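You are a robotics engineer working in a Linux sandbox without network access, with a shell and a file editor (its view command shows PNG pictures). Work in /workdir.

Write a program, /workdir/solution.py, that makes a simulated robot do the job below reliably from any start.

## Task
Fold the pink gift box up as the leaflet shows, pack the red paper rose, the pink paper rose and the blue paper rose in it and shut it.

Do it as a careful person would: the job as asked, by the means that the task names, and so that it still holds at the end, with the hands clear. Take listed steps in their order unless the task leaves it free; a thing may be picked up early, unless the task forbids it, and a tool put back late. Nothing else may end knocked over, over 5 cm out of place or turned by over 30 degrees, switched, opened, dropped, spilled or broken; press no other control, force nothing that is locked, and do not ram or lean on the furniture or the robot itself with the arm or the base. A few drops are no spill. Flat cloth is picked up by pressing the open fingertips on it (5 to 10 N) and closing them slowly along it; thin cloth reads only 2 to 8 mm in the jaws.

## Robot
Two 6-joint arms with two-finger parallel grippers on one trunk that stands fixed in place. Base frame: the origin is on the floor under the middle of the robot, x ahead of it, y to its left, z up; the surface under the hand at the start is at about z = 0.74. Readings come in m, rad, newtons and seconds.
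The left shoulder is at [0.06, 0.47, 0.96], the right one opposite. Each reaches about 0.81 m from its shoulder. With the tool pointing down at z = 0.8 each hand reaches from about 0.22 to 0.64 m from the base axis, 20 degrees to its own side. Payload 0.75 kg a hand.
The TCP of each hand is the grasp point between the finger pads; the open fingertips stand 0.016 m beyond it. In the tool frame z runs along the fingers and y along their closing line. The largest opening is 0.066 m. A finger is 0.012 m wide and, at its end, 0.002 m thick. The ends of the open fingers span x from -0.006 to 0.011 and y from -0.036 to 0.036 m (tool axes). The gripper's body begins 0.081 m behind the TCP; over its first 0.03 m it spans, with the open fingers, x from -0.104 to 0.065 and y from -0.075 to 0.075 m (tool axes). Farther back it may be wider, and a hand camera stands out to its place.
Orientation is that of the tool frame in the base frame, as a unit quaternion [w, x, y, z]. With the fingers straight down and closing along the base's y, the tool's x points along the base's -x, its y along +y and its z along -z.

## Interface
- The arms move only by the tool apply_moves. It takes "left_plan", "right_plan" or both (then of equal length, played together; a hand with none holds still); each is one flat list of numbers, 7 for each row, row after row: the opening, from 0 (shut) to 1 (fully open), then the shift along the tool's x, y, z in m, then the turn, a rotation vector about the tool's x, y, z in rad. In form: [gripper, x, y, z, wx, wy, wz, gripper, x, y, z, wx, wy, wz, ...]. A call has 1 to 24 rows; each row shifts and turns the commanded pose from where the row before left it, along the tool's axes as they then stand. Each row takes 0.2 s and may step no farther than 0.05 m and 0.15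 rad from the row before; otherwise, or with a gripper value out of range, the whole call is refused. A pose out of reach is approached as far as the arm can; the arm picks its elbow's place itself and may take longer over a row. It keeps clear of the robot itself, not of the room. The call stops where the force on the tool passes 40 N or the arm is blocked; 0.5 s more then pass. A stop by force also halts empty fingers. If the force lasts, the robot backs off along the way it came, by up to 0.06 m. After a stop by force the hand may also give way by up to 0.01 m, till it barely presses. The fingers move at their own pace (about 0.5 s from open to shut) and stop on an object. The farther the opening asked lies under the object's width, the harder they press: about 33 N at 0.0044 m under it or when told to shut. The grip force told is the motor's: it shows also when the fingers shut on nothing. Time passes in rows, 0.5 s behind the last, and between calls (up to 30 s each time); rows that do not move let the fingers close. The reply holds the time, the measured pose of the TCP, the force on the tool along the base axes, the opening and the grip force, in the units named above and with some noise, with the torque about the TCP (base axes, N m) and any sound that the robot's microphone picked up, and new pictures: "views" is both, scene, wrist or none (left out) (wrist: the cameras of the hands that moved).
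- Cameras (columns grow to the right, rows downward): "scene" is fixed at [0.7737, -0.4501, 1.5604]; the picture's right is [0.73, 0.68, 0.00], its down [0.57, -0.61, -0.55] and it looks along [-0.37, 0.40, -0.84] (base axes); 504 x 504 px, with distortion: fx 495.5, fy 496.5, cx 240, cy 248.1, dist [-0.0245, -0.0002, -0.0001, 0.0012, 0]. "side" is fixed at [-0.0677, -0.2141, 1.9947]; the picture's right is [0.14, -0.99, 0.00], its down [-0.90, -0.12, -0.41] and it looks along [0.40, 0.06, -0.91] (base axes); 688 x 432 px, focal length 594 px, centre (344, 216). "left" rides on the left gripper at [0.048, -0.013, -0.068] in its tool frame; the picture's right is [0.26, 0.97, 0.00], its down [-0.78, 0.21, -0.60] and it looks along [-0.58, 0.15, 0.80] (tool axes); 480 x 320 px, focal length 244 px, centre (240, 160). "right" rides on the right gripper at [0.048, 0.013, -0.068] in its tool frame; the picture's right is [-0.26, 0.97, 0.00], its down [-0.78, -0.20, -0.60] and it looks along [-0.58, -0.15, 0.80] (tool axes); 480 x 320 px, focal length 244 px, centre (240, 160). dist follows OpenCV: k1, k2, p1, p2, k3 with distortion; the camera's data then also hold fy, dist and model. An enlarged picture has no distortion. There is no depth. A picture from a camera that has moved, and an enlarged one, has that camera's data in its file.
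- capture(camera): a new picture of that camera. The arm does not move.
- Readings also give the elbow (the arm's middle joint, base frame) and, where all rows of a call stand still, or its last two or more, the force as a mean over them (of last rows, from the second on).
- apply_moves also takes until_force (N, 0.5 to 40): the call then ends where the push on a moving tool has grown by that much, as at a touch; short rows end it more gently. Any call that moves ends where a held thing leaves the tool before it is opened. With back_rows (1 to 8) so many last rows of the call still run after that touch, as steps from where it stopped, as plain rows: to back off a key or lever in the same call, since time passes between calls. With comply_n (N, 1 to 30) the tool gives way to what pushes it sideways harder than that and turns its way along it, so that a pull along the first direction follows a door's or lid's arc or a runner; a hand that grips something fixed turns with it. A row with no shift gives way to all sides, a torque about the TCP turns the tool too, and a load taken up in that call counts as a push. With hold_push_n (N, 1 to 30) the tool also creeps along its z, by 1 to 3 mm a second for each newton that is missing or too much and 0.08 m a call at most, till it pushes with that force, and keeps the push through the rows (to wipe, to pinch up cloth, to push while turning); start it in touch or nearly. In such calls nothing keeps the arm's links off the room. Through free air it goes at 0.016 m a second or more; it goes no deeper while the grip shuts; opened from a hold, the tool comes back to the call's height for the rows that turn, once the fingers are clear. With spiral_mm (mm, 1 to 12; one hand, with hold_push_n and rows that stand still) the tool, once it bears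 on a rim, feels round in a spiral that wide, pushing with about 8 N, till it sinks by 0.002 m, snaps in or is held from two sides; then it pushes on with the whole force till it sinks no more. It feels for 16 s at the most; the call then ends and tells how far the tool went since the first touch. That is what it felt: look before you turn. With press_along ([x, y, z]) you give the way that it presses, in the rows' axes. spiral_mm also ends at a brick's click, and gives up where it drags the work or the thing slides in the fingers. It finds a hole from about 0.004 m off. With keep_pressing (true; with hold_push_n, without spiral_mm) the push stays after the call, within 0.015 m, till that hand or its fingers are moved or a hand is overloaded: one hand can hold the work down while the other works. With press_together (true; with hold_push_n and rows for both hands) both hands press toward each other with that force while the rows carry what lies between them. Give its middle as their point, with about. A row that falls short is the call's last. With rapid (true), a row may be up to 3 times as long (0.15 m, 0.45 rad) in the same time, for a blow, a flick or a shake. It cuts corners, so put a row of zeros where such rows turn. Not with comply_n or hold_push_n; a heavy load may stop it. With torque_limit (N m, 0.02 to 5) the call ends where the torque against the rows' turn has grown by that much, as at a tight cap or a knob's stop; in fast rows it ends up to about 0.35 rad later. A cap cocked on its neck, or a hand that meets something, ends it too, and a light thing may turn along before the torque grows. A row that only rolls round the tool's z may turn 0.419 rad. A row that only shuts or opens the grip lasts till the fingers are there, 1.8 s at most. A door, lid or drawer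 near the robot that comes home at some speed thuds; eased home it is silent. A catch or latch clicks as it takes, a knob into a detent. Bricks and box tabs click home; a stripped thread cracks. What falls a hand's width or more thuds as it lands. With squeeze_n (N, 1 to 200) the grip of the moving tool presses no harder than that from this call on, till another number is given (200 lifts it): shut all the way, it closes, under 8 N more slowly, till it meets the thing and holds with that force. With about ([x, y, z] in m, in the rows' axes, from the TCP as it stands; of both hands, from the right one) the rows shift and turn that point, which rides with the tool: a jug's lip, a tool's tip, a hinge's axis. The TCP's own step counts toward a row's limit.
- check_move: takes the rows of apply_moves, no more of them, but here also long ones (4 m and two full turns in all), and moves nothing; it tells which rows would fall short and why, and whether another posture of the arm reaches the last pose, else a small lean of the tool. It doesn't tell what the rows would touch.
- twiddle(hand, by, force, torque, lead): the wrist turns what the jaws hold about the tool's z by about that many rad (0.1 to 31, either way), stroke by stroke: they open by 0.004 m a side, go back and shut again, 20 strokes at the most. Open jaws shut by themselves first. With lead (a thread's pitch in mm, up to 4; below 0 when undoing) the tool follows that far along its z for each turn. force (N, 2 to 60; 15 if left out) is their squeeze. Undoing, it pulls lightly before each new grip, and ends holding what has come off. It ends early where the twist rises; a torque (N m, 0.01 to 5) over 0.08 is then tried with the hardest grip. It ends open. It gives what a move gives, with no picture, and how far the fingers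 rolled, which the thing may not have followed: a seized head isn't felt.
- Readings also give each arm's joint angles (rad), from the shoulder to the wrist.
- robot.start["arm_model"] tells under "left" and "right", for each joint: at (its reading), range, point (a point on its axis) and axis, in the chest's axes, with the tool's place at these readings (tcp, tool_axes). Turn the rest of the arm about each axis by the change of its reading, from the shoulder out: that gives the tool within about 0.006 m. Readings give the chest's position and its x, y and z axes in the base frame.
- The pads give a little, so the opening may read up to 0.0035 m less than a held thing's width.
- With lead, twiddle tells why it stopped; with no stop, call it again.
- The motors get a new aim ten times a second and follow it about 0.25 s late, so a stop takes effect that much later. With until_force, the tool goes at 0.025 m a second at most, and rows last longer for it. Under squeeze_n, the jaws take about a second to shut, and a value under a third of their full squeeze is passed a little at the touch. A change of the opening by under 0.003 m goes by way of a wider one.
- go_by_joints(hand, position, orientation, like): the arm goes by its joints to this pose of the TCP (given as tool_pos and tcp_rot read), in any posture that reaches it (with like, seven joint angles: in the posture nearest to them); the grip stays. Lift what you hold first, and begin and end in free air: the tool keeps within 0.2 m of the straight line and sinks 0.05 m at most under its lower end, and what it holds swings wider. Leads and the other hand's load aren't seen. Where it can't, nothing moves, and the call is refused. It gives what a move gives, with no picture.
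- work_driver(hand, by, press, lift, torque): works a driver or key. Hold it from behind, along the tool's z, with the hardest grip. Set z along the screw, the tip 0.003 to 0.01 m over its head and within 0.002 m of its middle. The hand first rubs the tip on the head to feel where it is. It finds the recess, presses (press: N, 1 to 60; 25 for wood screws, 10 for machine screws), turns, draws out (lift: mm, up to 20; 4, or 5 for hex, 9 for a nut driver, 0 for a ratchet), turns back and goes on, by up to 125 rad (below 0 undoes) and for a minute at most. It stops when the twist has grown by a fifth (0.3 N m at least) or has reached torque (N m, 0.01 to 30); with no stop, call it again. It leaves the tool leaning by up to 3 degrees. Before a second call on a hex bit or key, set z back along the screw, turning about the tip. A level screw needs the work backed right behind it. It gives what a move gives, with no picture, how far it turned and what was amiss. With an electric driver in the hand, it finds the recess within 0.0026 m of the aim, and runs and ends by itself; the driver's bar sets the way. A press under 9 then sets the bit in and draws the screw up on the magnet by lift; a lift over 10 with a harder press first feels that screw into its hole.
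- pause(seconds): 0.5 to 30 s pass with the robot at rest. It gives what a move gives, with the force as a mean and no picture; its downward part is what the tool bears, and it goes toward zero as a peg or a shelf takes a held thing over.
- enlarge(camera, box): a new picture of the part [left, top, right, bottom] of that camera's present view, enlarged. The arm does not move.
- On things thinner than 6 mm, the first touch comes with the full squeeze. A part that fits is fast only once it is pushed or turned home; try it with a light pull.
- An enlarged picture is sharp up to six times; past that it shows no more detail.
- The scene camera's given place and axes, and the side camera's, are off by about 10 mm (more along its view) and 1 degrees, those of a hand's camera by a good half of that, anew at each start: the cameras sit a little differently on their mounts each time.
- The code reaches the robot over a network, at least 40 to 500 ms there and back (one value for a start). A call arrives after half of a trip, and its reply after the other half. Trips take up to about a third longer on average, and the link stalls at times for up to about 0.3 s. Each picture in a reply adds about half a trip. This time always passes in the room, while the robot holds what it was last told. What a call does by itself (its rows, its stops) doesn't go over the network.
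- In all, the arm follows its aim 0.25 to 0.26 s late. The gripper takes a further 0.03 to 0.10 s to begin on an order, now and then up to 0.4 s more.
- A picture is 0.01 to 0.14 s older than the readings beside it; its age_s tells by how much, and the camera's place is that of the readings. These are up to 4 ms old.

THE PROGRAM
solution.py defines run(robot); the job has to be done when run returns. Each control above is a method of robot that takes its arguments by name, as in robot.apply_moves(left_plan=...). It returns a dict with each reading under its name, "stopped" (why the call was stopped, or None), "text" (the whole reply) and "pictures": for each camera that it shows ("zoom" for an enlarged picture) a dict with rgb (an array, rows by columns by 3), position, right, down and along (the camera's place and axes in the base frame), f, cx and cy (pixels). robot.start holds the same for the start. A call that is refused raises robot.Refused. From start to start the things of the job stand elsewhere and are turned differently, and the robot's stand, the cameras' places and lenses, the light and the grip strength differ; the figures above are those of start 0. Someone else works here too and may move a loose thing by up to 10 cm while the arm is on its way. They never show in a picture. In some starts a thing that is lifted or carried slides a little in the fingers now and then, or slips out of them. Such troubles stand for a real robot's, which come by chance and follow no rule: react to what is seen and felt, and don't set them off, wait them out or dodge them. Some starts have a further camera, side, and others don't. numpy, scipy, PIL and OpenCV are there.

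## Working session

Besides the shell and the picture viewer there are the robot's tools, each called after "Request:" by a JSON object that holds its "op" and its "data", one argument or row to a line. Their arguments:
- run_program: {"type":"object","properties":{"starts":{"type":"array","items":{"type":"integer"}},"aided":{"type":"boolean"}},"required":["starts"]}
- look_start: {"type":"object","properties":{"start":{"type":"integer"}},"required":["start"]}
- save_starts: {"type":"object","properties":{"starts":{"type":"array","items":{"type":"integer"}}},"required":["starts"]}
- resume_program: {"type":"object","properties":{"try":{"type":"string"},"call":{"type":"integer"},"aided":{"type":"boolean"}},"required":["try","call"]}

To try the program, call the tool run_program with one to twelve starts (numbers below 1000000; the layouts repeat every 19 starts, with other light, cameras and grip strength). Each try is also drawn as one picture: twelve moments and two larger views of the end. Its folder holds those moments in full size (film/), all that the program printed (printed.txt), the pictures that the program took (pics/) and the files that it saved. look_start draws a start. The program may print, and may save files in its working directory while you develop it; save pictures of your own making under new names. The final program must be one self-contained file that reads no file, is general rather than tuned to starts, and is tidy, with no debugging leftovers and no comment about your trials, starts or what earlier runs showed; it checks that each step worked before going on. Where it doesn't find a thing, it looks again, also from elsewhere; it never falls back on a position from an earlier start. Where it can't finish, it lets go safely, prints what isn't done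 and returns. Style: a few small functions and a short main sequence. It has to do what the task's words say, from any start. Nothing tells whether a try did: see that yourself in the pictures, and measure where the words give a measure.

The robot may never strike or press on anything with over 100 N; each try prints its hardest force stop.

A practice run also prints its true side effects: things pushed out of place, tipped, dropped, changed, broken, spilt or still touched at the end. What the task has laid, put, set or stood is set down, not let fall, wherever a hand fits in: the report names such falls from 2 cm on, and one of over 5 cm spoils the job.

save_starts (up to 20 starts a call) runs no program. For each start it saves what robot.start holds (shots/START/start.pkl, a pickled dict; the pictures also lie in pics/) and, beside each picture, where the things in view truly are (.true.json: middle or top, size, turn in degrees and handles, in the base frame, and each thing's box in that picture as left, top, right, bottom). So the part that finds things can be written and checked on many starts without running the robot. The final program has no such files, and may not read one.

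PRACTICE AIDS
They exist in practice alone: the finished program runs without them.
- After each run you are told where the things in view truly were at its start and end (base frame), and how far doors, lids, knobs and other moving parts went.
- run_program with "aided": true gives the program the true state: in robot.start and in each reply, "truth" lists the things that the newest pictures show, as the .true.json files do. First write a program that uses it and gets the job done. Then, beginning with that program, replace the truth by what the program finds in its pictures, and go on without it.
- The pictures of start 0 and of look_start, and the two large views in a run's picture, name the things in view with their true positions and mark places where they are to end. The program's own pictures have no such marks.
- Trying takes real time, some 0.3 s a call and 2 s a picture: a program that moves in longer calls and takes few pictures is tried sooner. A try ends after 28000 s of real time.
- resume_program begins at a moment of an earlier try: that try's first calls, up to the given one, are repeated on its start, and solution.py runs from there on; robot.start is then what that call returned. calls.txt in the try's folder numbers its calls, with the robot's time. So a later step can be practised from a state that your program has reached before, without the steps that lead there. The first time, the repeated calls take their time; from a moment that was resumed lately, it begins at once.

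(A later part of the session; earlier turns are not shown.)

```bash
cd /workdir; cat dev/vision.py dev/box.py
```

```text
# ---------------------------------------------------------------- pictures

def disc(size):
    return cv2.getStructuringElement(cv2.MORPH_ELLIPSE, (size, size))


def thick(mask, size):
    """The parts of a mask that are at least this wide."""
    return cv2.morphologyEx(np.uint8(mask), cv2.MORPH_OPEN, disc(size))


class View:
    """A picture with its camera."""

    def __init__(self, picture, arm=None):
        self.picture, self.arm = picture, arm
        self.rgb = picture["rgb"].astype(np.float32)
        self.pose = self.given = camera_frame(picture)
        if arm:
            self.joints, self.opening = arm.joints, arm.opening
            self.place()
        red, green, blue = np.moveaxis(cv2.GaussianBlur(self.rgb, (0, 0), 0.5), 2, 0)
        total = red + green + blue + 30
        self.pink, self.warm = (red + blue - 2 * green) / total, (red - blue) / total
        self.brightness = np.maximum(red, np.maximum(green, blue))
        self.sort_pixels()

    def sort_pixels(self):
        """Marks the table, the card, and where it is known which of the two shows."""
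        lit = self.brightness > 75
        self.table = lit & (self.warm > 0.08) & (self.warm < 0.32) & (self.pink < 0.02) & (self.pink > -0.12)
        card = lit & (self.pink > 0.05) & (self.pink < 0.3) & (self.warm > -0.04) & (self.warm < 0.2)
        other = cv2.dilate(thick(~self.table & ~card, 7), disc(7))
        _, parts = cv2.connectedComponents(1 - other)
        on_table = np.bincount(parts.ravel(), thick(self.table, 5).ravel()) > 100
        self.known = np.float32(on_table[parts] & (other == 0))
        low, high = (np.median(np.r_[self.pink[mask & (self.known > 0)], usual]) for mask, usual in ((self.table, -0.03), (card, 0.12)))
        self.card = np.float32(np.clip((self.pink - low) / (high - low) * 1.2 - 0.1, 0, 1)) * self.known
        self.small = {}

    def shrunk(self, shrink):
        if shrink not in self.small:
            size = tuple(np.array(self.card.shape[::-1]) // shrink)
            self.small[shrink] = [cv2.resize(image, size, interpolation=cv2.INTER_AREA) for image in (self.card, self.known)]
        return self.small[shrink]

    def place(self, errors=None):
        """Sets the hand camera's true pose from what is known of its arm's errors."""
        errors = self.arm.errors if errors is None else errors
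        self.pose = self.arm.correction(self.joints, errors) @ self.given @ twist(errors[12:])
        return self.pose

    def misses(self, points, found, normals, pose=None):
        return ((self.project(points, pose) - found) * normals).sum(axis=1)

    def project(self, points, pose=None):
        local = carry(inverse(self.pose if pose is None else pose), points)
        flat = local[..., :2] / np.maximum(local[..., 2:], 1e-3)
        lens = self.picture
        if "dist" in lens:
            k1, k2, p1, p2 = lens["dist"][:4]
            x, y = np.clip(flat[..., 0], -1.5, 1.5), np.clip(flat[..., 1], -1.5, 1.5)
            r2 = x * x + y * y
            flat = flat * (1 + k1 * r2 + k2 * r2 * r2)[..., None] + np.stack(
                [2 * p1 * x * y + p2 * (r2 + 2 * x * x), p1 * (r2 + 2 * y * y) + 2 * p2 * x * y], -1)
        return flat * [lens["f"], lens.get("fy", lens["f"])] + [lens["cx"] - 0.5, lens["cy"] - 0.5]

    def normals(self, points, along, inside, pose=None):
        """Pixels of points on edges, and the edges' outward normals in the picture."""
        pixels = self.project(points, pose)
        tangent = unit(self.project(points + along * 1e-4, pose) - pixels)
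        normal = np.c_[tangent[:, 1], -tangent[:, 0]]
        side = np.sign(((pixels - self.project(inside, pose)) * normal).sum(axis=1))
        return pixels, normal * side[:, None]


def sample(image, pixels, outside=np.nan, order=1):
    return map_coordinates(image, [pixels[..., 1], pixels[..., 0]], order=order, cval=outside)


def find_steps(image, pixels, normals, reach, blocked=None):
    """Where the image falls most steeply along each normal, and by how much."""
    offsets = np.arange(-reach - 2, reach + 2.01, 0.5)
    line = pixels[:, None] + normals[:, None] * offsets[None, :, None]
    values = sample(image, line)
    fall = np.nan_to_num(values[:, :-6] - values[:, 6:])
    if blocked is not None:
        fall *= sample(blocked, line[:, 3:-3], 1, 0) == 0
    index, best = np.arange(len(pixels)), fall[:, 1:-1].argmax(axis=1) + 1
    before, peak, after = (fall[index, best + k] for k in (-1, 0, 1))
    fine = 0.5 * np.clip(0.5 * (before - after) / (before - 2 * peak + after - 1e-6), -1, 1)
    return pixels + normals * (offsets[3:-3][best] + fine)[:, None], peak * (np.minimum(before, after) > 0)


# ---------------------------------------------------------------- calibration

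def finger_edges(opening):
    """Points on the fingers' outlines, the edges' directions and points inside (tool frame)."""
    points, along, inside = [], [], []
    for sign in (1, -1):
        y = opening / 2 - 0.13 * MM
        top, low, outer = (np.array([x * MM, sign * (y + t * MM), 0.016]) for x, t in ((8.1, 0), (-1.76, 0), (8.1, 1.38)))
        lines = [(outer, np.array([0.217, sign * 0.391, -1]) * 0.03)]
        if opening > 0.02:
            lines += [(top, low - top), (low, np.array([-0.326, sign * 0.082, -1]) * 0.03)]
        for start, span in lines:
            for share in np.linspace(0.12, 0.88, 8):
                points.append(start + span * share)
                along.append(unit(span))
                inside.append([0.002, sign * (y + 0.004), 0])
    return np.array(points), np.array(along), np.array(inside)


def fit_edges(measure, count, spread, reaches):
    """Fits numbers to picture edges. measure(x, reach) gives a function from x to pixel misses.

    Returns the numbers, the information that the edges hold about them, and the misses."""
    x = np.zeros(count)
    for reach in reaches:
        misses = measure(x, reach)
        fit = least_squares(lambda x: np.r_[misses(x), 0.3 * x / spread], x, loss="cauchy",
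                            f_scale=max(0.5, reach / 5), x_scale=spread, max_nfev=12)
        x = fit.x
    slope = fit.jac[:-count]
    return x, slope.T @ slope / 0.5 ** 2, np.abs(fit.fun[:-count])


def whitener(information, play):
    """Weights for a measured pose that also has this much play."""
    covariance = np.linalg.inv(information + np.eye(len(play))) + np.diag(np.square(play))
    return np.linalg.cholesky(np.linalg.inv(covariance)).T


def measure_mount(views):
    """How the hand camera sits, from the outlines of the fingers, with weights."""
    camera = frame(origin=TIP) @ views[0].arm.camera

    def measure(x, reach):
        seen = []
        for view in views:
            points, along, inside = finger_edges(view.opening)
            pixels, normals = view.normals(points, along, inside, camera @ twist(x))
            found, strength = find_steps(-np.minimum(view.brightness, 170), pixels, normals, reach)
            seen.append((view, *(values[strength > 40] for values in (points, found, normals))))
        return lambda x: np.concatenate([view.misses(*edges, camera @ twist(x)) for view, *edges in seen])
    mount, information, misses = fit_edges(measure, 6, np.repeat([0.006, 0.004], 3), (40, 30, 20, 12, 6, 3, 2))
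    if len(misses) < 20 * len(views) or np.median(misses) > 0.5:
        raise Failed("the hand camera does not show the fingers as expected")
    return mount, whitener(information / len(views), np.full(6, 1e-4))



# ---------------------------------------------------------------- the box
# Its frame: origin under the middle of the base, Y toward the front wall, X toward the "far" side. Lengths in mm.

def mirrored(half):
    return half + [(-x, y) for x, y in half[::-1]]


# name: (parent, middle of its crease, direction away from the crease in degrees, outline on the flat blank)
PANELS = {
    "base": (None, (0, 0), 0, mirrored([(71.5, 76.5), (71.5, -76.5)])),
    "front wall": ("base", (0, 76.5), 90, mirrored([(72.7, 119.7), (72.7, 76.5)])),
    "wall top": ("front wall", (0, 119.7), 90, mirrored([(69, 126.4), (69, 119.7)])),
    "inner wall": ("wall top", (0, 126.4), 90,
                   mirrored([(22, 166.9), (23.3, 169.6), (55, 169.6), (56.6, 166.9), (66, 166.9), (69, 126.4)])),
    "back wall": ("base", (0, -76.5), -90, mirrored([(72, -76.5), (72, -120)])),
    "lid": ("back wall", (0, -120), -90, mirrored([(68, -120), (68, -262.7)])),
    "flap": ("lid", (0, -262.7), -90, mirrored([(62, -262.7), (50.5, -296.9)])),
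}
SIDES = {"far": 1, "near": -1}
for side, sign in SIDES.items():
    for name, parent, (x, y), outward, outline in (
            ("side", "base", (71.5, 0), 90 - 90 * sign, [(71.5, 73.3), (114.7, 73.3), (114.7, -73.3), (71.5, -73.3)]),
            ("front ear", side + " side", (93, 73.3), 90, [(74.7, 73.3), (74.7, 128.6), (102.7, 128.6), (112.6, 108.7), (112.6, 73.3)]),
            ("back ear", side + " side", (93, -73.3), -90, [(75, -73.3), (75, -123.3), (102.6, -123.3), (112.8, -103.5), (112.8, -73.3)]),
            ("wing", "lid", (68, -203), 90 - 90 * sign,
             [(68, -126), (74, -127.2), (84.3, -134.7), (94, -147.2), (102.4, -164.6), (102.4, -242.3), (68, -255.5)])):
        PANELS[f"{side} {name}"] = parent, (sign * x, y), outward, [(sign * x, y) for x, y in outline]
CARD = 2.5


def heading(degrees):
    return np.array([np.cos(np.radians(degrees)), np.sin(np.radians(degrees))])


def planar(x, y, angle=0.0):
    return frame(turn([0, 0, angle]), (x, y, TABLE_Z))


def panel_frames(angles):
    """For each panel, the frame that takes it from the flat blank to its place (m)."""
    frames = {None: np.eye(4)}
    for name, (parent, point, outward, _) in PANELS.items():
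        axis = np.r_[heading(outward - 90), 0]
        frames[name] = frames[parent] @ pivot(np.r_[point, CARD / 2] * MM, axis * np.radians(angles[name]))
    return np.array([frames[name] for name in PANELS])


class Blank:
    """The card's faces and cut edges, to draw them as a camera would see them."""

    def __init__(self):
        outlines = [np.array(panel[3], float) for panel in PANELS.values()]
        self.map = np.full((600, 240), -1, np.int16)
        for index, outline in enumerate(outlines):
            cv2.fillPoly(self.map, [np.int32(8 * (outline + [120, 300]))], index, shift=3)
        self.faces = [(index, np.c_[outline, np.full(len(outline), z)] * MM)
                      for index, outline in enumerate(outlines) for z in (0, CARD)]
        cuts = []
        for index, outline in enumerate(outlines):
            for start, end in zip(outline, np.roll(outline, -1, 0)):
                out = unit(end - start)[::-1] * [1, -1] * np.sign(cv2.contourArea(np.float32(outline), True))
                stops = np.linspace(start, end, int(np.linalg.norm(end - start) / 10) + 2)
                cuts += [(index, np.array([[*a, 0], [*b, 0], [*b, CARD], [*a, CARD]]) * MM, [*out, 0])
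                         for a, b in zip(stops, stops[1:]) if self.panel_at(((a + b) / 2 + 1.2 * out) * MM) < 0]
        self.owners, self.cuts, self.normals = map(np.array, zip(*cuts))

    def panel_at(self, points):
        column, row = np.moveaxis(np.clip(np.rint(points[..., :2] / MM) + [120, 300], 0, [239, 599]).astype(int), -1, 0)
        return self.map[row, column]

    def placed_cuts(self, frames):
        return self.cuts @ frames[self.owners, :3, :3].transpose(0, 2, 1) + frames[self.owners, None, :3, 3]

    def cuts_in_sight(self, frames, eye):
        middles = self.placed_cuts(frames).mean(axis=1)
        seen = np.einsum("nij,nj,ni->n", frames[self.owners, :3, :3], self.normals, eye - middles) > 0
        for index, panel in enumerate(frames):
            start, ends = (carry(inverse(panel), points) - [0, 0, CARD / 2 * MM] for points in (eye, middles))
            share = start[2] / (start[2] - ends[:, 2] + 1e-9)
            seen &= ~((0 < share) & (share < 0.985) & (self.panel_at(start + share[:, None] * (ends - start)) == index))
        return seen

    def draw(self, view, camera, frames, shrink, cuts=None):
        """1 where the camera sees the card's pink faces. The camera's pose is in the box's frame."""
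        fine = 3 if shrink == 1 else 4
        height, width = np.array(view.card.shape) // shrink
        canvas = np.zeros((height * fine, width * fine), np.uint8)

        def pixels(points):
            return np.int32(np.clip((view.project(points, camera) + 0.5) * fine / shrink - 0.5, -9000, 9000) * 16)
        corners = pixels(np.concatenate([carry(frames[index], face) for index, face in self.faces]))
        for face in np.split(corners, np.cumsum([len(face) for _, face in self.faces])[:-1]):
            cv2.fillPoly(canvas, [face], 200, shift=4)
        for cut in pixels(self.placed_cuts(frames)[cuts]) if cuts is not None else ():
            cv2.fillConvexPoly(canvas, cut, 50, shift=4)
        return cv2.resize(canvas, (width, height), interpolation=cv2.INTER_AREA).astype(np.float32) / 200


BLANK = Blank()


class Match:
    """Compares a view with drawings of the box. The numbers are its place, the camera's error and the loose angles."""

    def __init__(self, view, place, angles, loose, play):
        self.view, self.angles, self.loose = view, angles, loose
        self.start = np.r_[place, np.zeros(6), [angles[name] for name in loose]]
        self.x = self.start.copy()
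        self.spread = np.r_[0.1, 0.1, 1, np.repeat(play, 3), np.full(len(loose), 40)]
        levers = [{"back wall": 190, "lid": 140, "front wall": 70}.get(name, 40) for name in loose]
        self.steps = 0.5 * np.r_[MM, MM, 1 / 150, np.full(3, 1 / 250), MM, MM, 2 * MM, np.degrees(1) / np.array(levers)]

    def scene(self, x):
        camera = inverse(planar(*x[:3])) @ self.view.pose @ twist(x[3:9])
        return camera, panel_frames({**self.angles, **dict(zip(self.loose, x[9:]))})

    def cuts(self, x, shrink):
        camera, frames = self.scene(x)
        return BLANK.cuts_in_sight(frames, camera[:3, 3]) if shrink <= 2 else None

    def misses(self, x, shrink, cuts):
        card, known = self.view.shrunk(shrink)
        drawn = BLANK.draw(self.view, *self.scene(x), shrink, cuts)
        return cv2.GaussianBlur(drawn * known - card, (0, 0), 1.1).ravel() * shrink

    def cost(self, x, shrink):
        return np.sum(self.misses(x, shrink, self.cuts(x, shrink)) ** 2) + np.sum(((x - self.start) / self.spread) ** 2)

    def refine(self, shrink, count=None):
        """Gauss-Newton steps on the first count numbers."""
        steps = np.diag(self.steps * shrink)[:count]
        for _ in range(8):
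            cuts = self.cuts(self.x, shrink)
            slope = np.array([self.misses(self.x + step, shrink, cuts) - self.misses(self.x - step, shrink, cuts) for step in steps]) / 2
            weights = steps / self.spread
            self.information = slope @ slope.T
            change = np.linalg.solve(self.information + weights @ weights.T,
                                     slope @ self.misses(self.x, shrink, cuts) + weights @ ((self.x - self.start) / self.spread))
            self.x = min((self.x - size * change @ steps for size in (0, 0.5, 1, 2, 4)), key=lambda x: self.cost(x, shrink))
            if np.abs(change).max() < 0.3:
                break

    def scan(self, shrink):
        """Tries every angle for each loose panel."""
        for index in range(9, len(self.x)):
            trials = [self.x + np.eye(len(self.x))[index] * (angle - self.x[index])
                      for angle in np.r_[self.x[index], np.arange(-20, 130, 5 * shrink * self.steps[index])]]
            self.x = min(trials, key=lambda x: self.cost(x, shrink))

    def solve(self):
        for shrink in (16, 8):
            self.refine(shrink, 3)
        for shrink in (4, 2):
            self.scan(shrink)
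            self.refine(shrink)
        self.refine(1)
        return self

    def misfit(self):
        """The share of the card in view that the drawing does not explain."""
        wrong = np.abs(self.misses(self.x, 2, self.cuts(self.x, 2))) > 0.8
        return (wrong.sum() + 1) / (self.view.shrunk(2)[0].sum() + 1)
```

```bash
cd /workdir; cat dev/flat.py; cat dev/fold.py
```

```text
CARD = 2.5 * MM
_half=[(22,166.9),(23.3,169.6),(55,169.6),(56.6,166.9),(66,166.9),(69,120),(74.7,120),(74.7,128.6),(102.7,128.6),(112.6,108.7),(112.6,73.8),(114.7,73.8),(114.7,-73.8),(112.8,-73.8),(112.8,-103.5),(102.6,-123.3),(75,-123.3),(68,-122),(68,-126),(74,-127.2),(84.3,-134.7),(94,-147.2),(102.4,-164.6),(102.4,-242.3),(68.3,-255.5),(67.5,-262.8),(62,-263),(50.5,-296.9)]
OUTLINE = np.array(_half+[(-x,y) for x,y in _half[::-1]])*MM

def outline_edges():
    points, along = [], []
    for a, b in zip(OUTLINE, np.roll(OUTLINE, -1, 0)):
        length = np.linalg.norm(b - a)
        if length > 0.009:
            count = max(1, int((length - 0.004) / 0.005))
            for share in (np.arange(count) + 0.5) / count:
                points.append([*(a + unit(b - a) * (0.002 + share * (length - 0.004))), CARD])
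                along.append([*unit(b - a), 0])
    points, along = np.array(points), np.array(along)
    return points, along, points + np.cross(along, [0, 0, 1]) * 0.002

def planar(x, y, angle):
    return frame(turn([0, 0, angle]), (x, y, TABLE_Z))

def outline_seen(view, box, reach):
    points, along, inside = outline_edges()
    pixels, normals = view.normals(carry(box, points), along @ box[:3, :3].T, carry(box, inside))
    found, strength = find_steps(view.pinkness, pixels, normals, reach, view.blocked)
    good = (strength > 30) & (carry(inverse(view.pose) @ box, points)[:, 2] > 0.02)
    return points[good], found[good], normals[good]

def measure_camera(view, box):
    """The camera's pose in the frame of the flat blank, with weights; None if it does not show it."""
    start = view.place()

    def measure(x, reach):
        view.pose = start @ twist(x)
        points, found, normals = outline_seen(view, box, reach)
        return lambda x: view.misses(carry(box, points), found, normals, start @ twist(x))
    x, information, misses = fit_edges(measure, 6, np.repeat([0.06, 0.02], 3), (40, 25, 16, 10, 6, 3, 2))
    log('view', len(misses), np.median(misses), x)
    if len(misses) < 50 or np.percentile(misses, 75) > 0.5:
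        return None
    return inverse(box) @ start @ twist(x), whitener(information, np.repeat([0.002, 0.0006], 3))

def untwist(pose):
    return np.r_[turn_vector(pose[:3, :3]), pose[:3, 3]]

def calibrate_arms(rig, views, place):
    """Fits both arms' errors and the blank's place (x, y, angle) to hand pictures of the blank."""
    spread = np.tile(np.repeat([0.01, 0.02, 0.06, 0.005, 0.003, 0.005, 0.004], [3, 2, 1, 3, 3, 3, 3]), 2)
    mounts = [measure_mount([view for view in views if view.arm.name == hand]) for hand in HANDS]
    for hand, (mount, _) in zip(HANDS, mounts):
        rig.arms[hand].errors[12:] = mount
    seen = [(view, measure_camera(view, planar(*place))) for view in views]

    def misses(x):
        errors = dict(zip(HANDS, x[:36].reshape(2, 18)))
        parts = [weights @ untwist(inverse(planar(*x[36:]) @ camera) @ view.place(errors[view.arm.name]))
                 for view, (camera, weights) in (pair for pair in seen if pair[1])]
        parts += [weights @ (errors[hand][12:] - mount) for hand, (mount, weights) in zip(HANDS, mounts)]
        return np.concatenate(parts + [x[:36] / spread])
    fit = least_squares(misses, np.r_[np.zeros(36), place], loss="soft_l1", f_scale=2.5, x_scale=0.01)
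    for hand, errors in zip(HANDS, fit.x[:36].reshape(2, 18)):
        rig.arms[hand].correct(errors)
    return fit.x[36:], fit.fun.std(), np.abs(fit.fun).max()


def hand_pose(box, point, lean=(0, 0), spin=0):
    """Fingertip pose at a point (mm, box frame); the wrist leans toward +X and +Y by these degrees."""
    tilt = turn(np.radians([-lean[1], lean[0], 0]))
    return box @ frame(tilt @ about(2, spin) @ DOWN, np.array(point, float) * MM)

def park_pose(hand):
    return frame(DOWN, (0.3, 0.3 if hand == "left" else -0.42, 0.98))

def viewing_pose(arm, box, point, distance, lean, spin):
    """Pose from which the hand camera sees a point (mm, box frame) just above the fingertips."""
    pose = hand_pose(box, point, lean, spin)
    spot = carry(arm.camera, unit([0, -0.3, 1]) * distance * MM)
    return pose @ frame(origin=-spot)

def calibrate(rig, place):
    box = planar(*place)
    views = []
    rig.move({hand: [(park_pose(hand), 1.0, NO_PUSH)] for hand in HANDS})
    for hand, s in (("left", 1), ("right", -1)):
        own = []
        arm = rig.arms[hand]
        y0 = 30 if hand == "left" else -90
        for point, d, lean, spin in (((0, y0+s*30, 0), 330, (0, s * 20), 0), ((0, y0, 0), 260, (0, s * 20), -s * 90), ((0, y0 + s * 40, 0), 200, (0, s * 35), -s * 60),
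                                  ((0, y0, 0), 240, (-10, s * 25), -s * 150), ((0, y0, 0), 220, (10, s * 35), -s * 20), ((0, y0+s*30, 0), 260, (-20, s * 40), s * 50), ((0, y0+s*50, 0), 240, (-10, s*10), s * 20)):
            try:
                rig.go(hand, viewing_pose(arm, box, point, d, lean, spin), grip=1, step=0.03, swing=0.1)
            except Failed as e:
                log(e); continue
            own.append(rig.look(hand))
        views += own
        rig.go(hand, park_pose(hand))
    pickle.dump([(v.picture,v.arm.name,v.joints,v.opening) for v in views],open('views.pkl','wb'))
    out = calibrate_arms(rig, views, place)
    log(out, [rig.arms[h].errors for h in HANDS])
    return out[0]

def hinge_frame(box, point, outward):
    """x outward across the hinge, z up; origin on the table under the hinge"""
    return box @ frame(about(2, outward), np.r_[point, 0] * MM)

def straddle(hinge, spin, back, roll, opening, force=0, lift=0, pinch=0):
    """The inner fingertip stands on the card, back mm behind the hinge; the hand is rolled inward about it."""
    inner = np.array([-back, 0, 2.5 + lift])
    across = about(1, -roll)[:, 0]
    pose = hand_pose(hinge, inner + across * (opening / 2 + 1.4), (-roll, 0), spin)
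    down = np.array([0, 0, -force])
    return pose, np.clip((opening - pinch) / 66, 0, 1), np.r_[down, np.cross(carry(hinge, inner * MM) - pose[:3, 3], down)]

def panel_edge(depth, back, angle):
    """The panel's outer corner, seen from the inner fingertip."""
    a = np.radians(angle)
    return np.array([back + depth * np.cos(a) + 1.25 * np.sin(a), depth * np.sin(a) - 1.25 * np.cos(a) - 1.25])

def carrying_roll(depth, back, start, angle):
    """Roll that keeps the edge, met at the angle start, at the same place on the outer finger."""
    x, z = panel_edge(depth, back, start)
    up = z + x * np.radians(2.3)
    x, z = panel_edge(depth, back, angle)
    return np.degrees(np.arctan2(z, x) - np.arcsin(up / np.hypot(x, z)))

def touching_opening(depth, back, angle, roll):
    """Opening at which the outer finger touches the panel."""
    a, r = np.radians([angle, roll])
    x, z = panel_edge(depth, back, angle)
    by_edge = x * np.cos(r) + z * np.sin(r) - 0.08 * (z * np.cos(r) - x * np.sin(r))
    by_tip = (back * np.sin(a) + 1.25 * (1 + np.cos(a))) / np.sin(a - r) if angle - roll > 80 else 0
    return max(by_edge, by_tip) - 1.4

SEATED = -2.6
def tip_heights(arm, hinge):
    """Heights (mm) of the inner and the outer fingertip."""
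    tips = carry(inverse(hinge) @ arm.pose, np.outer([1, -1], [0, arm.opening / 2, 0]))
    return tips[np.argsort(tips[:, 0]), 2] / MM

def fold_steps(depth, back, start, top, most_roll):
    """Panel angles and hand rolls of a pass: the edge is first carried on the outer finger, then it slides along it."""
    roll, steps = 0, []
    for angle in np.linspace(start, top, int((top - start) / 3) + 2)[1:]:
        if angle - roll < 57:
            roll = carrying_roll(depth, back, start, angle)
            if roll > most_roll + 1:
                break
        else:
            x, z = panel_edge(min(0.72 * depth, back - 9), back, angle)
            roll = min(most_roll, roll + 1.8, np.degrees(np.arctan2(z, x)) if angle > 120 else 90)
            x, z = panel_edge(depth, back, angle)
            if x + (z - 2) * np.tan(np.radians(roll + 4)) < 1.5:
                break
        steps.append((angle, roll))
    return steps[::-2][::-1]


def fold_pass(rig, hand, hinge, spin, depth, start, top, most_roll, st=lambda t: 0):
    arm, press = rig.arms[hand], 27
    back = min(46, 63 - depth * (np.cos(np.radians(start)) - 0.05 * np.sin(np.radians(start))))
    seated, reach = SEATED if start < 8 else -1.1, back

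    def stance(*numbers, **more):
        return straddle(hinge, spin, back, *numbers, **more)

    def bend(steps, pinch):
        return rig.follow(hand, [stance(roll, touching_opening(depth, reach, angle, roll), press - np.interp(angle, [100, 130], [0, 6]),
                                        pinch=np.interp(angle - roll, [15, 25, 35, 50], pinch)) for angle, roll in steps])

    def felt(angle, roll):
        return (arm.opening / MM + arm.squeeze / 20 - touching_opening(depth, reach, angle, roll)) / np.cos(np.radians(roll))
    rig.hop(hand, stance(seated, 66, lift=50)[0], grip=1)
    rig.fly(hand, stance(seated, 66, lift=7)[0])
    rig.move({hand: [stance(seated, 66, lift=1), stance(seated, 66, press)]})
    press -= np.clip(arm.load[2] - 27, 0, 8)
    st('press')
    if start < 3.5 and arm.load[2] > 15:
        arm.correct(arm.errors - np.eye(18)[11] * np.clip(tip_heights(arm, hinge)[0] - 2.5, -3, 3) * MM)
    pinch = [5, 3.3, 2.7, 2] if start < 8 else [3.5, 2.5, 1.5, 0] if start < 24 else [1.5, 1.5, 1, 0]
    for roll in (seated, seated, -2.0, -1.2) if start < 8 else [seated] * (2 if start < 24 else 1):
        bend([(start, roll)], pinch)
        reach += felt(start, roll) * (start < 24)
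        st(f'close {roll}')
    steps = fold_steps(depth, reach, start, top, most_roll)
    for part in np.split(steps, [1, 2, 3, 5, 8] if start < 8 else []):
        if len(part) == 0:
            break
        bend(part, pinch)
        angle, roll = part[-1]
        st(f'at {angle:.0f} {roll:.0f} reach {reach:.1f}')
        if start < 8 and arm.squeeze < 2:
            break
        reach += felt(angle, roll)
    else:
        st(f'top {angle:.0f} {roll:.0f}')
        for _ in range(5 * (angle > 145)):
            if arm.pose[2, 3] < arm.goal[2, 3] + 0.0025:
                break
            rig.wait(2); st('wait')
        rig.wait(5 if angle > 125 else 3)
    opening = arm.opening / MM
    rig.follow(hand, [stance(roll, o, 14) for o in np.linspace(opening, 66, int((66 - opening) / 10) + 2)]
               + [stance(roll, 66, lift=4), stance(roll, 66, lift=30), stance(0, 66, lift=50)])
    st('off')

def pressing(force):
    return np.array([0, 0, -force, 0, 0, 0.0])

def hold(rig, hand, box, point, lean=30, force=20):
    """Presses the box on the table with the shut fingers, leaning toward the hand's own side."""
    side = 1 if hand == "left" else -1
    def at(height):
        return hand_pose(box, (*point, height), (0, side * lean), side * 90)
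    rig.hop(hand, at(50), grip=0)
    rig.fly(hand, at(9))
    rig.move({hand: [(at(3), 0, NO_PUSH), (at(3), 0, pressing(force))]})

def let_go(rig, hand):
    pose = rig.arms[hand].goal
    rig.go(hand, lifted(pose, 0.004), lifted(pose, 0.08))

def fold_ear(rig, hand, box, sx, sy, top, st):
    """sx, sy: the signs of the ear's corner."""
    def at(angle, height=24):
        a = np.radians(angle)
        return hand_pose(box, (sx * (71.5 - 36 * np.sin(a)), sy * (73.3 + 36 * np.cos(a)), height), (0, 0), sx * sy * (angle - 90))
    over = frame(origin=box[:3, 0] * sx * 0.011)
    rig.hop(hand, hand_pose(box, (sx * 60, sy * 110, 75)), grip=0.7)
    rig.fly(hand, over @ at(0, 60))
    rig.fly(hand, over @ at(0))
    rig.go(hand, at(0), grip=0.01, step=0.004); st('pinch')
    rig.go(hand, *[at(a) for a in np.linspace(0, 70, 6)[1:]], swing=0.14); st('half')
    rig.go(hand, *[at(a) for a in np.linspace(70, top, 6)[1:]], swing=0.14); st('top')
    rig.wait(5)
    rig.go(hand, *[at(a) for a in np.linspace(top, 88, 4)[1:]], swing=0.14)
    rig.go(hand, at(88), grip=0.35)
    rig.go(hand, at(88, 75)); st('off')

def shift_box(rig, box, target, sx, angle, hand="right"):
    """Slides the box by the raised side that stands at this angle."""
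    def at(place, lift=0):
        a = np.radians(angle)
        return lifted(hand_pose(place, (sx * (71.5 + 23 * np.cos(a)), -20, 24), (sx * (90 - angle), 0), 90), lift * MM)
    rig.hop(hand, at(box, 40), grip=0.45)
    rig.fly(hand, at(box))
    rig.go(hand, at(box), grip=0)
    rig.go(hand, at(box, 2), at(target, 2), step=0.015, swing=0.05)
    rig.go(hand, at(target), grip=0.45)
    rig.go(hand, at(target, 55))


def heading(degrees):
    return np.array([np.cos(np.radians(degrees)), np.sin(np.radians(degrees))])

def wall_point(angles, along, out=1.25):
    """(Y, Z) on the inner wall, this far from its crease; the angles are those of front wall, wall top and inner wall."""
    wall, top, inner = np.cumsum(angles)
    return [76.5, 1.25] + 43.2 * heading(wall) + 6.7 * heading(top) + along * heading(inner) + out * heading(inner - 90)

def front_stance(box, tip, lean, opening, finger=0, aside=0):
    """The tip of the finger toward the lid (-1) or away from it (1), or their middle (0), is at (Y, Z)."""
    middle = tip - finger * opening / 2 * heading(-lean)
    return hand_pose(box, (38 * aside, *middle), (10 * aside, lean)), np.clip(opening / 66, 0, 1), NO_PUSH

def table_pose(point, height, lean=(0, 0), spin=0):
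    return hand_pose(planar(*point, 0), (0, 0, height), lean, spin)

def pick(rig, hand, pose):
    rig.hop(hand, lifted(pose, 0.045), grip=1)
    rig.fly(hand, pose)
    rig.go(hand, pose, grip=0, squeeze_n=5)
    state(rig, np.eye(4), 'grip', hand)
    rig.go(hand, lifted(pose, 0.08))
    state(rig, np.eye(4), 'up', hand)

def put(rig, hand, pose, room=8):
    arm = rig.arms[hand]
    rig.hop(hand, lifted(pose, 0.05), 0.085)
    rig.fly(hand, lifted(pose, 0.008))
    rig.go(hand, pose)
    state(rig, np.eye(4), 'down', hand)
    rig.go(hand, pose, grip=min(1, (arm.opening + room * MM) / FULL_OPENING), squeeze_n=200)
    rig.go(hand, lifted(pose, 0.08))

def raise_front(rig, box, bent, st):
    def scoop(bend, off=0):
        tip = wall_point((0, 3, bend - 3), 40.5) - np.interp(bend, [20, 70], [9, 15]) * heading(67) + [off, 0]
        return front_stance(box, tip, 20, 26, 1)

    def pinched(wall, lean, opening=0, force=0):
        return *front_stance(box, wall_point((wall, 3, 87 - lean - wall), 25, 0), lean, opening)[:2], pressing(force)
    rig.hop("left", lifted(scoop(bent, 8)[0], 0.04), grip=0.4, squeeze_n=200)
    rig.fly("left", scoop(bent, 8)[0])
    rig.move({"left": [scoop(bend) for bend in np.linspace(bent, 68, 6)]}); st('scoop')
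    rig.move({"left": [pinched(0, 20, 3), pinched(0, 20)]}, step=0.005); st('pinch')
    rig.move({"left": [pinched(0, lean, force=14) for lean in (15, 5, -5, -15, -22)]}); st('bend')
    rig.wait(4); st('bent')
    rig.move({"left": [pinched(wall, -10) for wall in range(0, 41, 10)]}); st('40')
    rig.move({"left": [pinched(wall, -10) for wall in range(50, 81, 10)]}); st('80')
    rig.wait(4)
    rig.move({"left": [pinched(wall, -10) for wall in (70, 60, 50)] + [pinched(48, -10, 30)]})
    rig.go("left", lifted(rig.arms["left"].goal, 0.05)); st('off')

def roll_front(rig, box, angles, st):
    def pushing(angles, off=(0, 0)):
        return front_stance(box, wall_point(angles, 28, 2.5) + off, 22, 48, -1, 1)

    def rolling(slope):
        top, lean = np.interp(slope, [175, 240], [20, 50]), np.interp(slope, [185, 230], [20, 4])
        tip = wall_point((91, top, slope - 91 - top), 29, 3)
        wall = np.interp(slope, [170, 195], [90, 78])
        return front_stance(box, tip, lean, (wall - tip[0]) / np.cos(np.radians(lean)), -1, 1)

    def closing(opening, height):
        return front_stance(box, np.array([78, height]), 3, opening, 1, 1)
    start, grip, _ = pushing(angles, (12, 0))
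    rig.hop("left", lifted(start, 0.04), 0.11, grip=grip)
    rig.fly("left", start)
    rig.move({"left": [pushing((55, 10, 48)), pushing((72, 13, 54)), pushing((90, 17, 58))]}, step=0.012); st('wall 90')
    for slopes in ((175, 180, 185, 190, 195), (205, 215, 225, 232)):
        rig.follow("left", [rolling(slope) for slope in slopes], step=0.012); st(f'slope {slopes[-1]}')
    rig.follow("left", [closing(*p) for p in ((23, 25), (20, 24), (16, 24))]); st('closing')
    rig.follow("left", [closing(*p) for p in ((12, 24), (8, 24))]); st('closed')

def press_top(rig, box, st):
    def at(height):
        return hand_pose(box, (-50, 71, height), (-12, -15), -90)
    rig.go("right", hand_pose(box, (0, -30, 70), (0, -30), -90), hand_pose(box, (-50, -10, 70), (-12, -15), -90))
    rig.fly("right", at(70))
    rig.fly("right", at(55))
    for force in (0, 10, 18, 26):
        rig.go("right", at(46), push=pressing(force)); st(f'press {force}')
    rig.go("right", at(48), at(70), hand_pose(box, (-50, -40, 80), (-12, -15), -90))
    pose = rig.arms["left"].pose
    rig.go("left", pose, grip=0.6); st('open')
    rig.go("left", lifted(pose, 0.06)); st('done')

def lid_point(wall, lid, along, out=1.25):
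    """(Y, Z) on the lid, this far from its crease; the angles are those of the back wall and the lid."""
    return ([76.5, 1.25] + 43.5 * heading(wall) + along * heading(wall + lid) + out * heading(wall + lid - 90)) * [-1, 1]

def lift_lid(rig, box, flap, st):
    def pinching(wall, opening=0):
        grip = lid_point(wall, 0, 142.7 + min(wall, 20) / 10, 0) + 21 * heading(180 - wall - flap)
        return hand_pose(box, (0, *grip), (0, min(wall + flap - 88, 24))), opening / 66, NO_PUSH
    rig.hop("right", pinching(0)[0] @ frame(origin=(0, 0, -0.03)), grip=0.33)
    rig.fly("right", pinching(0)[0])
    rig.move({"right": [pinching(0)]}); st('pinch')
    rig.follow("right", [pinching(wall) for wall in range(5, 66, 5)]); st('65')
    rig.wait(4)
    rig.follow("right", [pinching(wall) for wall in (56, 48, 40)] + [pinching(37, 30)])
    pose = rig.arms["right"].goal
    rig.go("right", pose @ frame(origin=(0, 0, -0.04))); st('off')

def pushing_lid(box, wall, lid, overlap, off=0):
    """The shut fingers push from behind; their tips reach this far down from the lid's far end."""
    slope = wall + lid
    lean = np.interp(slope, [25, 90], [-48, -35])
    tip = lid_point(wall, lid, 142.7, 2.5 + off) + overlap * heading(-max(slope, 111 + lean))
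    return hand_pose(box, (0, *tip), (0, lean)), 0, NO_PUSH

def push_lid(rig, box, wall, lid, end, st):
    """Pushes the back wall upright and the lid to the angle end. The fingers slide up the lid, so that the wall yields first."""
    first = pushing_lid(box, wall, lid, 32)[0]
    rig.hop("right", frame(origin=-box[:3, 1] * 0.025) @ first, first[2, 3] - TABLE_Z + 0.09, grip=0)
    bent = 1.3 * lid + 8
    shares = np.linspace(0, 1, int((90 - wall) / 7) + 2)
    path = [pushing_lid(box, wall + (90 - wall) * s, lid + (bent - lid) * min(1, 3 * s), 32 - 14 * s) for s in shares]
    path += [pushing_lid(box, 90, angle, 18) for angle in np.linspace(bent, max(end, bent), 8)[1:]]
    for part in np.array_split(np.arange(len(path)), 4):
        rig.follow("right", [path[i] for i in part]); st(f'push')

def flap_point(slope, flap, depth):
    """(Y, Z) on the flap's outer face while the back wall is up."""
    return lid_point(90, slope - 90, 142.7, 0) + depth * heading(180 - slope - flap) + 1.25 * heading(270 - slope - flap)

def tuck_flap(rig, box, flap, st):
    def cradling(slope, flap, opening, off=(0, 0)):
        middle = flap_point(slope, flap, 20) + (opening / 2 + 0.7) * heading(138) + off
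        return hand_pose(box, (0, *middle), (0, 42)), opening / 66, NO_PUSH

    def backing(off=0):
        return hand_pose(box, (0, -79.2 - off, 37), (0, -35)), 0, NO_PUSH

    def shutting(slope, lean, off=0):
        middle = lid_point(90, slope - 90, 130, 1.25 + off) + 12.7 * heading(-lean)
        return hand_pose(box, (0, *middle), (0, lean)), 24 / 66, NO_PUSH
    pose = rig.arms["left"].goal
    rig.go("left", lifted(pose, 0.004), frame(origin=box[:3, 1] * 0.05) @ lifted(pose, 0.02))
    rig.fly("left", cradling(150, flap, 31, (60, 20))[0], cradling(150, flap, 31, (10, 22))[0], grip=31 / 66)
    rig.move({"left": [cradling(150, flap, 31), cradling(155, flap, 31)]}, step=0.01); st('left has it')
    rig.go("right", lifted(rig.arms["right"].goal, 0.02), lifted(backing(15)[0], 0.06))
    rig.fly("right", backing(12)[0])
    leads = {hand: np.zeros(3) for hand in HANDS}
    for stage in ((155, flap, 31), (156, 85, 31), (158, 108, 31), (160, 108, 24), (165, 108, 24), (170, 106, 24)):
        rig.insist({"left": cradling(*stage), "right": backing()}, leads); st(f'tuck {stage} {np.round(leads["left"]*1e3)} {np.round(leads["right"]*1e3)}')
    rig.move({"left": [shutting(170, 42), shutting(171, 25), shutting(173, 8)], "right": [backing()] * 3}, step=0.008); st('let go')
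    rig.move({"left": [shutting(181, 0), (*shutting(181, 0)[:2], pressing(4))]}, step=0.006); st('shut')
    rig.wait(5)
    rig.move({"left": [shutting(180, 0, 2), shutting(180, 0, 50)]}); st('left off')
    rig.move({"right": [backing(5), backing(30)]}, step=0.01)
    rig.go("right", lifted(backing(30)[0], 0.08)); st('right off')
```

```bash
cd /workdir; cat dev/dbg.py; echo ------; cat dev/e27.py; echo ------; cat dev/e18.py; echo -----; cat dev/e15.py; echo ----; cat dry.py; cat show.sh sum.sh; cat dev/tt.py
```

```text
import pickle, time, os
np.set_printoptions(precision=4,suppress=True,linewidth=200)
LOG=open('log.txt','w')
def log(*a): print(*a,file=LOG,flush=True)
SHORT={'left side':'Ls','right side':'Rs','left front ear':'LF','right front ear':'RF','left back ear':'LB','right back ear':'RB','front wall':'fw','wall top':'wt','inner wall':'iw','back wall':'bw','lid':'lid','left lid wing':'Lw','right lid wing':'Rw','lid flap':'fl'}
class Spy:
    """wraps the robot, keeps the truth"""
    def __init__(s,robot):
        s._r=robot; s.Refused=robot.Refused; s.start=robot.start; s.truth={}; s.n=0; s.fresh=set(); s.eat(robot.start)
    def eat(s,r):
        for t in r.get('truth',[]):
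            k=t['name'].replace('pink gift box','').strip(); s.truth[k]=t; s.fresh.add(k)
        if 'sound' in r or 'click' in r['text'] or 'thud' in r['text']: log('   call',s.n,'SOUND',[l for l in r['text'].split('\n') if 'sound' in l or 'click' in l or 'thud' in l])
        if r['stopped']: log('   call',s.n,'STOPPED',r['stopped'])
        if 'out of reach' in r['text']: log('   call',s.n,[l for l in r['text'].split('\n') if 'out of reach' in l])
        return r
    def __getattr__(s,n):
        def f(**k):
            snap(); r=getattr(s._r,n)(**k); s.n+=1; return s.eat(r)
        return f
    def angles(s):
        o=' '.join(f"{SHORT[k]}={s.truth[k]['now']:.1f}" for k in SHORT if k in s.fresh and abs(s.truth[k]['now'])>0.55)
        if '' in s.fresh: t=s.truth['']; o+=f" box={t['centre']},{t['yaw']},{t['tilt']}"
        s.fresh=set(); return o
    def place(s):
        t=s.truth['']; return np.array([t['centre'][0],t['centre'][1],np.radians((t['yaw']%360)-180)])
def zoom(rig,c,P,half):
    pic=FIXED[c]; d=np.array(P)-pic['position']; z=d@pic['along']
    u,v=pic['cx']+pic['f']*(d@pic['right'])/z,pic['cy']+pic['f']*(d@pic['down'])/z; H,W=pic['shape']; a=half*pic['f']/z; b=a*H/W
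    u=np.clip(u,a,W-a); v=np.clip(v,b,H-b)
    return rig.robot.enlarge(camera=c,box=[int(u-a),int(v-b),int(u+a),int(v+b)])['pictures']['zoom']
FIXED={}
MEM={}; RIG=[]; SNAPS=open('snaps.pkl','wb')
def snap():
    if RIG:
        rig=RIG[0]; pickle.dump(dict(arms={h:a.__dict__ for h,a in rig.arms.items()},FIXED=FIXED,extra=MEM,n=rig.robot.n,truth=rig.robot.truth),SNAPS); SNAPS.flush()
import atexit; atexit.register(snap)
def mark(rig,name): log('MARK',name,'at call',rig.robot.n); snap()
def begin(robot):
    spy=Spy(robot)
    for c in ('scene','side'):
        p=robot.start.get('pictures',{}).get(c)
        if p: FIXED[c]={**{k:v for k,v in p.items() if k!='rgb'},'shape':p['rgb'].shape[:2]}
    RIG.append(Rig(spy)); return RIG[0]
def restore(robot,blob):
    import base64
    d=pickle.loads(base64.b64decode(blob)); rig=Rig.__new__(Rig); rig.robot=Spy(robot); rig.robot.n=d['n']; rig.reply=robot.start; rig.arms={}
    rig.robot.truth={**d.get('truth',{}),**rig.robot.truth}
    for h,a in d['arms'].items(): rig.arms[h]=Arm.__new__(Arm); rig.arms[h].__dict__.update(a)
    FIXED.update(d['FIXED']); MEM.update(d['extra']); RIG.append(rig); return rig,MEM
def state(rig,box,tag,*hands):
    s=''
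    for h in hands:
        a=rig.arms[h]; p=carry(inverse(box),a.pose[:3,3])*1e3; g=gap(a.goal,a.pose); e=np.r_[g[:3]@box[:3,:3]*1e3,g[3:]@box[:3,:3]*57.3]
        s+=f" {h[0]}:{np.round(p,1)} miss{np.round(e,1)} F{np.round(np.array(rig.reply[h+'_force'])@box[:3,:3],0)} op{a.opening*1e3:.1f},{rig.reply[h+'_gripper_force']:.0f}N"
    log(f'[{rig.robot.n}]',tag,s,'|',rig.robot.angles())
def truebox(rig):
    return planar(*(rig.robot.place()+MEM['off']))
def spot(rig,h,box,s):
    return np.round(carry(inverse(box)@rig.arms[h].pose,np.array(s)*MM)*1e3,1)

def fold1(rig,name,pt,out,sp,L,top,R,good,h='right',tries=4,quiet=False):
    arm=rig.arms[h]; names=name.split('+')
    ang=lambda: sum(rig.robot.truth[n]['now'] for n in names)
    def st(t):
        if quiet and not t.startswith(('top','off')): return
        b=truebox(rig); p=inverse(hinge_frame(b,pt,out))@arm.pose; a,c=sorted([carry(p,[0,s*arm.opening/2,0])[[0,2]]*1e3 for s in (1,-1)],key=lambda x:x[0])
        g=gap(arm.goal,arm.pose); R_=hinge_frame(b,pt,out)[:3,:3]
        log(f'[{rig.robot.n}]',t,np.round(a,1),np.round(c,1),'miss',np.round(g[:3]@R_*1e3),np.round(g[3:]@R_*57.3,1)[1],'F',np.round(arm.load[:3]@R_),f'op {arm.opening*1e3:.1f} {arm.squeeze:.0f}N',"a=",[rig.robot.truth[n]['now'] for n in names],rig.robot.truth['']['centre'][:2],rig.robot.truth['']['yaw'])
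    for k in range(tries):
        peek(rig,h,hand_pose(hinge_frame(truebox(rig),pt,out),(10,0,125),(0,0),sp)@frame(origin=(.05,0,0)),name)
        a0=max(0,ang()); log('   angle',a0)
        if a0>good: break
        fold_pass(rig,h,hinge_frame(truebox(rig),pt,out),sp,L,a0,top,R,st)

VIEWS=open('looks.pkl','wb')
def record(rig,view,tag):
    rig.wait(.5)
    pickle.dump(dict(picture=view.picture,pose=view.pose,opening=getattr(view,'opening',None),hand=view.arm and view.arm.name,camera=view.arm and view.arm.camera@twist(view.arm.errors[12:]),tag=tag,n=rig.robot.n,box=rig.robot.place()+MEM.get('off',0),
        angles={k:t['now'] for k,t in rig.robot.truth.items() if 'now' in t},fresh=set(rig.robot.fresh)),VIEWS); VIEWS.flush()
def peek(rig,h,pose,tag):
    rig.hop(h,pose,grip=1); rig.robot.fresh=set(); record(rig,rig.look(h),tag)
------
def run(robot):
    rig,ex=restore(robot,BLOB); T=rig.robot.truth
    state(rig,truebox(rig),'start','left','right')
    box=truebox(rig); flap=T['lid flap']['now']
    def st(t):
        zoom(rig,'scene',carry(box,[0,-.01,.07]),0.16); rig.wait(.5); state(rig,box,t,'left','right')
    def sr(t): state(rig,box,t,'right')
    hold(rig,'left',box,(0,-30),30); rig.wait(.5); state(rig,box,'held','left'); box=truebox(rig); mark(rig,'held')
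    lift_lid(rig,box,flap,sr); mark(rig,'lifted')
    push_lid(rig,box,T['back wall']['now'],T['lid']['now'],0,sr); rig.wait(5)
    rig.move({'right':[pushing_lid(box,s,6,18) for s in (80,70,60,48)]+[pushing_lid(box,45,3,18,20)]}); sr('back')
    let_go(rig,'left'); mark(rig,'wall up')
    box=truebox(rig); flap=T['lid flap']['now']
    def at(h): return hand_pose(box,(45,73,h),(0,38),90)
    rig.hop('left',at(70),.09); rig.fly('left',at(53)); rig.move({'left':[(at(47),0,NO_PUSH),(at(47),0,pressing(24)-np.r_[box[:3,1]*3,0,0,0])]}); state(rig,box,'top','left'); box=truebox(rig); mark(rig,'top held')
    push_lid(rig,box,T['back wall']['now'],T['lid']['now'],60,sr)
    st('150'); mark(rig,'150')
    box=truebox(rig); tuck_flap(rig,box,flap,st)
    rig.wait(20); st('later')
------
def run(robot):
    rig,ex=restore(robot,BLOB)
    box=truebox(rig)
    def st(t):
        state(rig,box,t,'right' if 'press' in t else 'left')
    def closing(opening, height, force=0):
        return *front_stance(box, np.array([78+(max(0,9-opening))/-2, height]), 3, opening, 1, 1)[:2], pressing(force)
    rig.follow("left", [closing(7.7,17,4)]); st('light')
    def at(height):
        return hand_pose(box, (-50, 70, height), (-12, -15), -90)
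    rig.go("right", hand_pose(box, (0, -30, 70), (0, -30), -90), hand_pose(box, (-50, -10, 70), (-12, -15), -90))
    rig.fly("right", at(70))
    rig.fly("right", at(55))
    rig.go("right", at(47))
    for force in (18, 26, 31, 36, 40, 44):
        rig.go("right", at(45), push=pressing(force)); rig.wait(1.5); st(f'press {force}')
        if rig.arms['right'].load[2]>31: break
    rig.wait(3); st('press on'); st('left')
    zoom(rig,'scene',carry(box,[0,.07,.05]),0.14)
    rig.go("right", at(48), at(70), hand_pose(box, (-50, -40, 80), (-12, -15), -90))
    pose = rig.arms["left"].pose
    rig.go("left", pose, grip=0.6); st('open')
    rig.go("left", lifted(pose, 0.06)); st('done')
    zoom(rig,'scene',carry(box,[0,.07,.05]),0.14)
-----
def ears(rig,worker,holder,sy):
    box=truebox(rig)
    hold(rig,holder,box,(0,100 if sy<0 else -140),20); state(rig,box,'hold',holder)
    for sx in (1,-1):
        box=truebox(rig)
        fold_ear(rig,worker,box,sx,sy,150,lambda t: t in ('pinch','off') and state(rig,box,t,worker))
    let_go(rig,holder); mark(rig,'ears')
def front(rig):
    box=truebox(rig)
    rig.hop('left',hand_pose(box,(0,165,80),(0,20)),grip=0.4)
    hold(rig,'right',box,(0,-30),30); mark(rig,'held')
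    def st(t):
        state(rig,box,t,'left')
        if t in ('bend 90','bend 135','bend 175','done'): zoom(rig,'scene',carry(box,[0,.07,.03]),0.1)
    T=rig.robot.truth
    raise_front(rig,truebox(rig),T['wall top']['now']+T['inner wall']['now'],st); mark(rig,'up')
    roll_front(rig,truebox(rig),[T[k]['now'] for k in ('front wall','wall top','inner wall')],st)
    let_go(rig,'right'); mark(rig,'front')
def run(robot):
    rig,ex=restore(robot,BLOB)
    pick(rig,'left',table_pose((.345,.172),6))
    put(rig,'left',table_pose((.44,.22),6))
    shift_box(rig,truebox(rig),planar(.33,-.04,0),1,88); state(rig,truebox(rig),'shift')
    ears(rig,'right','left',-1)
    ears(rig,'left','right',1)
    rig.hop('right',park_pose('right'))
    fold1(rig,'wall top+inner wall',(0,123),90,90,44,148,30,12,'left',2,True)
    mark(rig,'raised')
    front(rig)
----
"""dry.py start : runs solution.py on a purely kinematic stand-in (no contact, no pictures) to catch reach errors."""
import sys,os,pickle,runpy,json,base64,numpy as np
from scipy.spatial.transform import Rotation
S=sys.argv[1]; start=pickle.load(open(f'/workdir/shots/{S}/start.pkl','rb'))
import glob
truth=[t for f in glob.glob(f'/workdir/shots/{S}/pics/*.true.json') for t in json.load(open(f))['things']]
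os.chdir('/workdir/tmp'); G=runpy.run_path('/workdir/solution.py')
class R:
    class Refused(Exception): pass
    def __init__(s):
        s.a={h:G['Arm'](start,h) for h in G['HANDS']}; s.start=dict(start,truth=truth); s.rows=0
        if 'BLOB' in G:
            d=pickle.loads(base64.b64decode(G['BLOB']))
            truth[:]=list(d['truth'].values())
            for h in s.a: s.a[h].aim=d['arms'][h]['aim']; s.a[h].joints=d['arms'][h]['joints']
    def reply(s):
        r=dict(start,truth=truth,stopped=None,text='')
        for h,a in s.a.items():
            t=a.aim@G['frame'](origin=-G['TIP']); x,y,z,w=Rotation.from_matrix(t[:3,:3]).as_quat()
            q=np.zeros(7); q[a.used]=a.joints
            r.update({h+'_tool_pos':t[:3,3],h+'_tcp_rot':[w,x,y,z],h+'_joint angles':q,h+'_opening':a.grip*.066})
        return r
    def apply_moves(s,left_plan=None,right_plan=None,**k):
        for h,p in (('left',left_plan),('right',right_plan)):
            if p is None: continue
            a=s.a[h]
            for r in np.reshape(p,(-1,7)):
                m=3 if k.get('rapid') else 1
                assert np.linalg.norm(r[1:4])<=.05*m and np.linalg.norm(r[4:])<=.15*m,r
                a.aim=a.aim@G['frame'](origin=-G['TIP'])@G['frame'](G['turn'](r[4:]),r[1:4])@G['frame'](origin=G['TIP']); a.grip=r[0]
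                q=a.solve(a.aim,a.joints); assert q is not None,'reach'; a.joints=q
        return s.reply()
    def pause(s,**k): return s.reply()
    def capture(s,camera): return dict(s.reply(),pictures={camera:start['pictures'].get(camera,start['pictures']['scene'])})
    def enlarge(s,**k): return dict(s.reply(),pictures={'zoom':start['pictures']['scene']})
GG=G['run'].__globals__; old=GG['shift_box']
def sb(rig,box,target,*a,**k):
    old(rig,box,target,*a,**k)
    for t in truth:
        if t['name']=='pink gift box': t['centre']=[*target[:2,3],.741]; t['yaw']=180+np.degrees(np.arctan2(target[1,0],target[0,0]))
GG['shift_box']=sb
G['run'](R()); print('dry ok')
#!/bin/bash
# show.sh [n last pics] [cols] [scale] [grep pattern]
cd /workdir; R=$(ls -d runs/* | tail -1); echo $R; cat $R/log.txt; grep -A12 Traceback $R/printed.txt
if [ "${1:-0}" != 0 ]; then python3 tile.py tmp/a.png ${2:-4} ${3:-0.75} $(ls $R/pics/*.png | grep -E "${4:-.}" | tail -n $1); fi
#!/bin/bash
# shortens a log on stdin
sed 's/Ls=[0-9. ]*//; s/Rs=[0-9. ]*//; s/[LR][FB]=[0-9. ]*//g; s/fw=[0-9. ]*//; s/wt=[0-9. ]*//; s/iw=[0-9. ]*//; s/  */ /g; s/miss\[ *\([-0-9.]* *[-0-9.]* *[-0-9.]*\)[^]]*\]/m[\1]/g' | cut -c1-250
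"""offline tracker tests"""
import pickle,glob,time,sys
for p in ('core','vision','box'): exec(open(f'/workdir/dev/{p}.py').read())
np.set_printoptions(precision=1,suppress=True,linewidth=200)
TRUE={'far side':'left side','near side':'right side','far front ear':'left front ear','near front ear':'right front ear','far back ear':'left back ear','near back ear':'right back ear','far wing':'left lid wing','near wing':'right lid wing','flap':'lid flap'}
def load(f):
    f=open(f,'rb'); o=[]
    try:
        while True: o.append(pickle.load(f))
    except EOFError: return o
def mkview(d):
    v=View(d['picture']); v.pose=d['pose']; return v
def tangles(d): return {n:d['angles'].get(TRUE.get(n,n),0) for n in PANELS}
def overlay(m,x=None):
    x=m.x if x is None else x; v=m.view
    r=BLANK.draw(v,*m.scene(x),1,m.cuts(x,1))*v.known-v.card
    o=np.dstack([128+127*r,128+127*r*0+40*v.card-20,128-127*r])*(0.4+0.6*v.known[...,None])
    return np.hstack([v.rgb,o]).astype(np.uint8)
def tile(ims,cols=2,scale=1):
    ims=list(ims)
    while len(ims)%cols: ims.append(ims[0]*0)
    o=np.vstack([np.hstack(ims[i:i+cols]) for i in range(0,len(ims),cols)])[...,::-1]
    cv2.imwrite('/workdir/tmp/a.png',cv2.resize(o,None,fx=scale,fy=scale,interpolation=cv2.INTER_AREA))
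```

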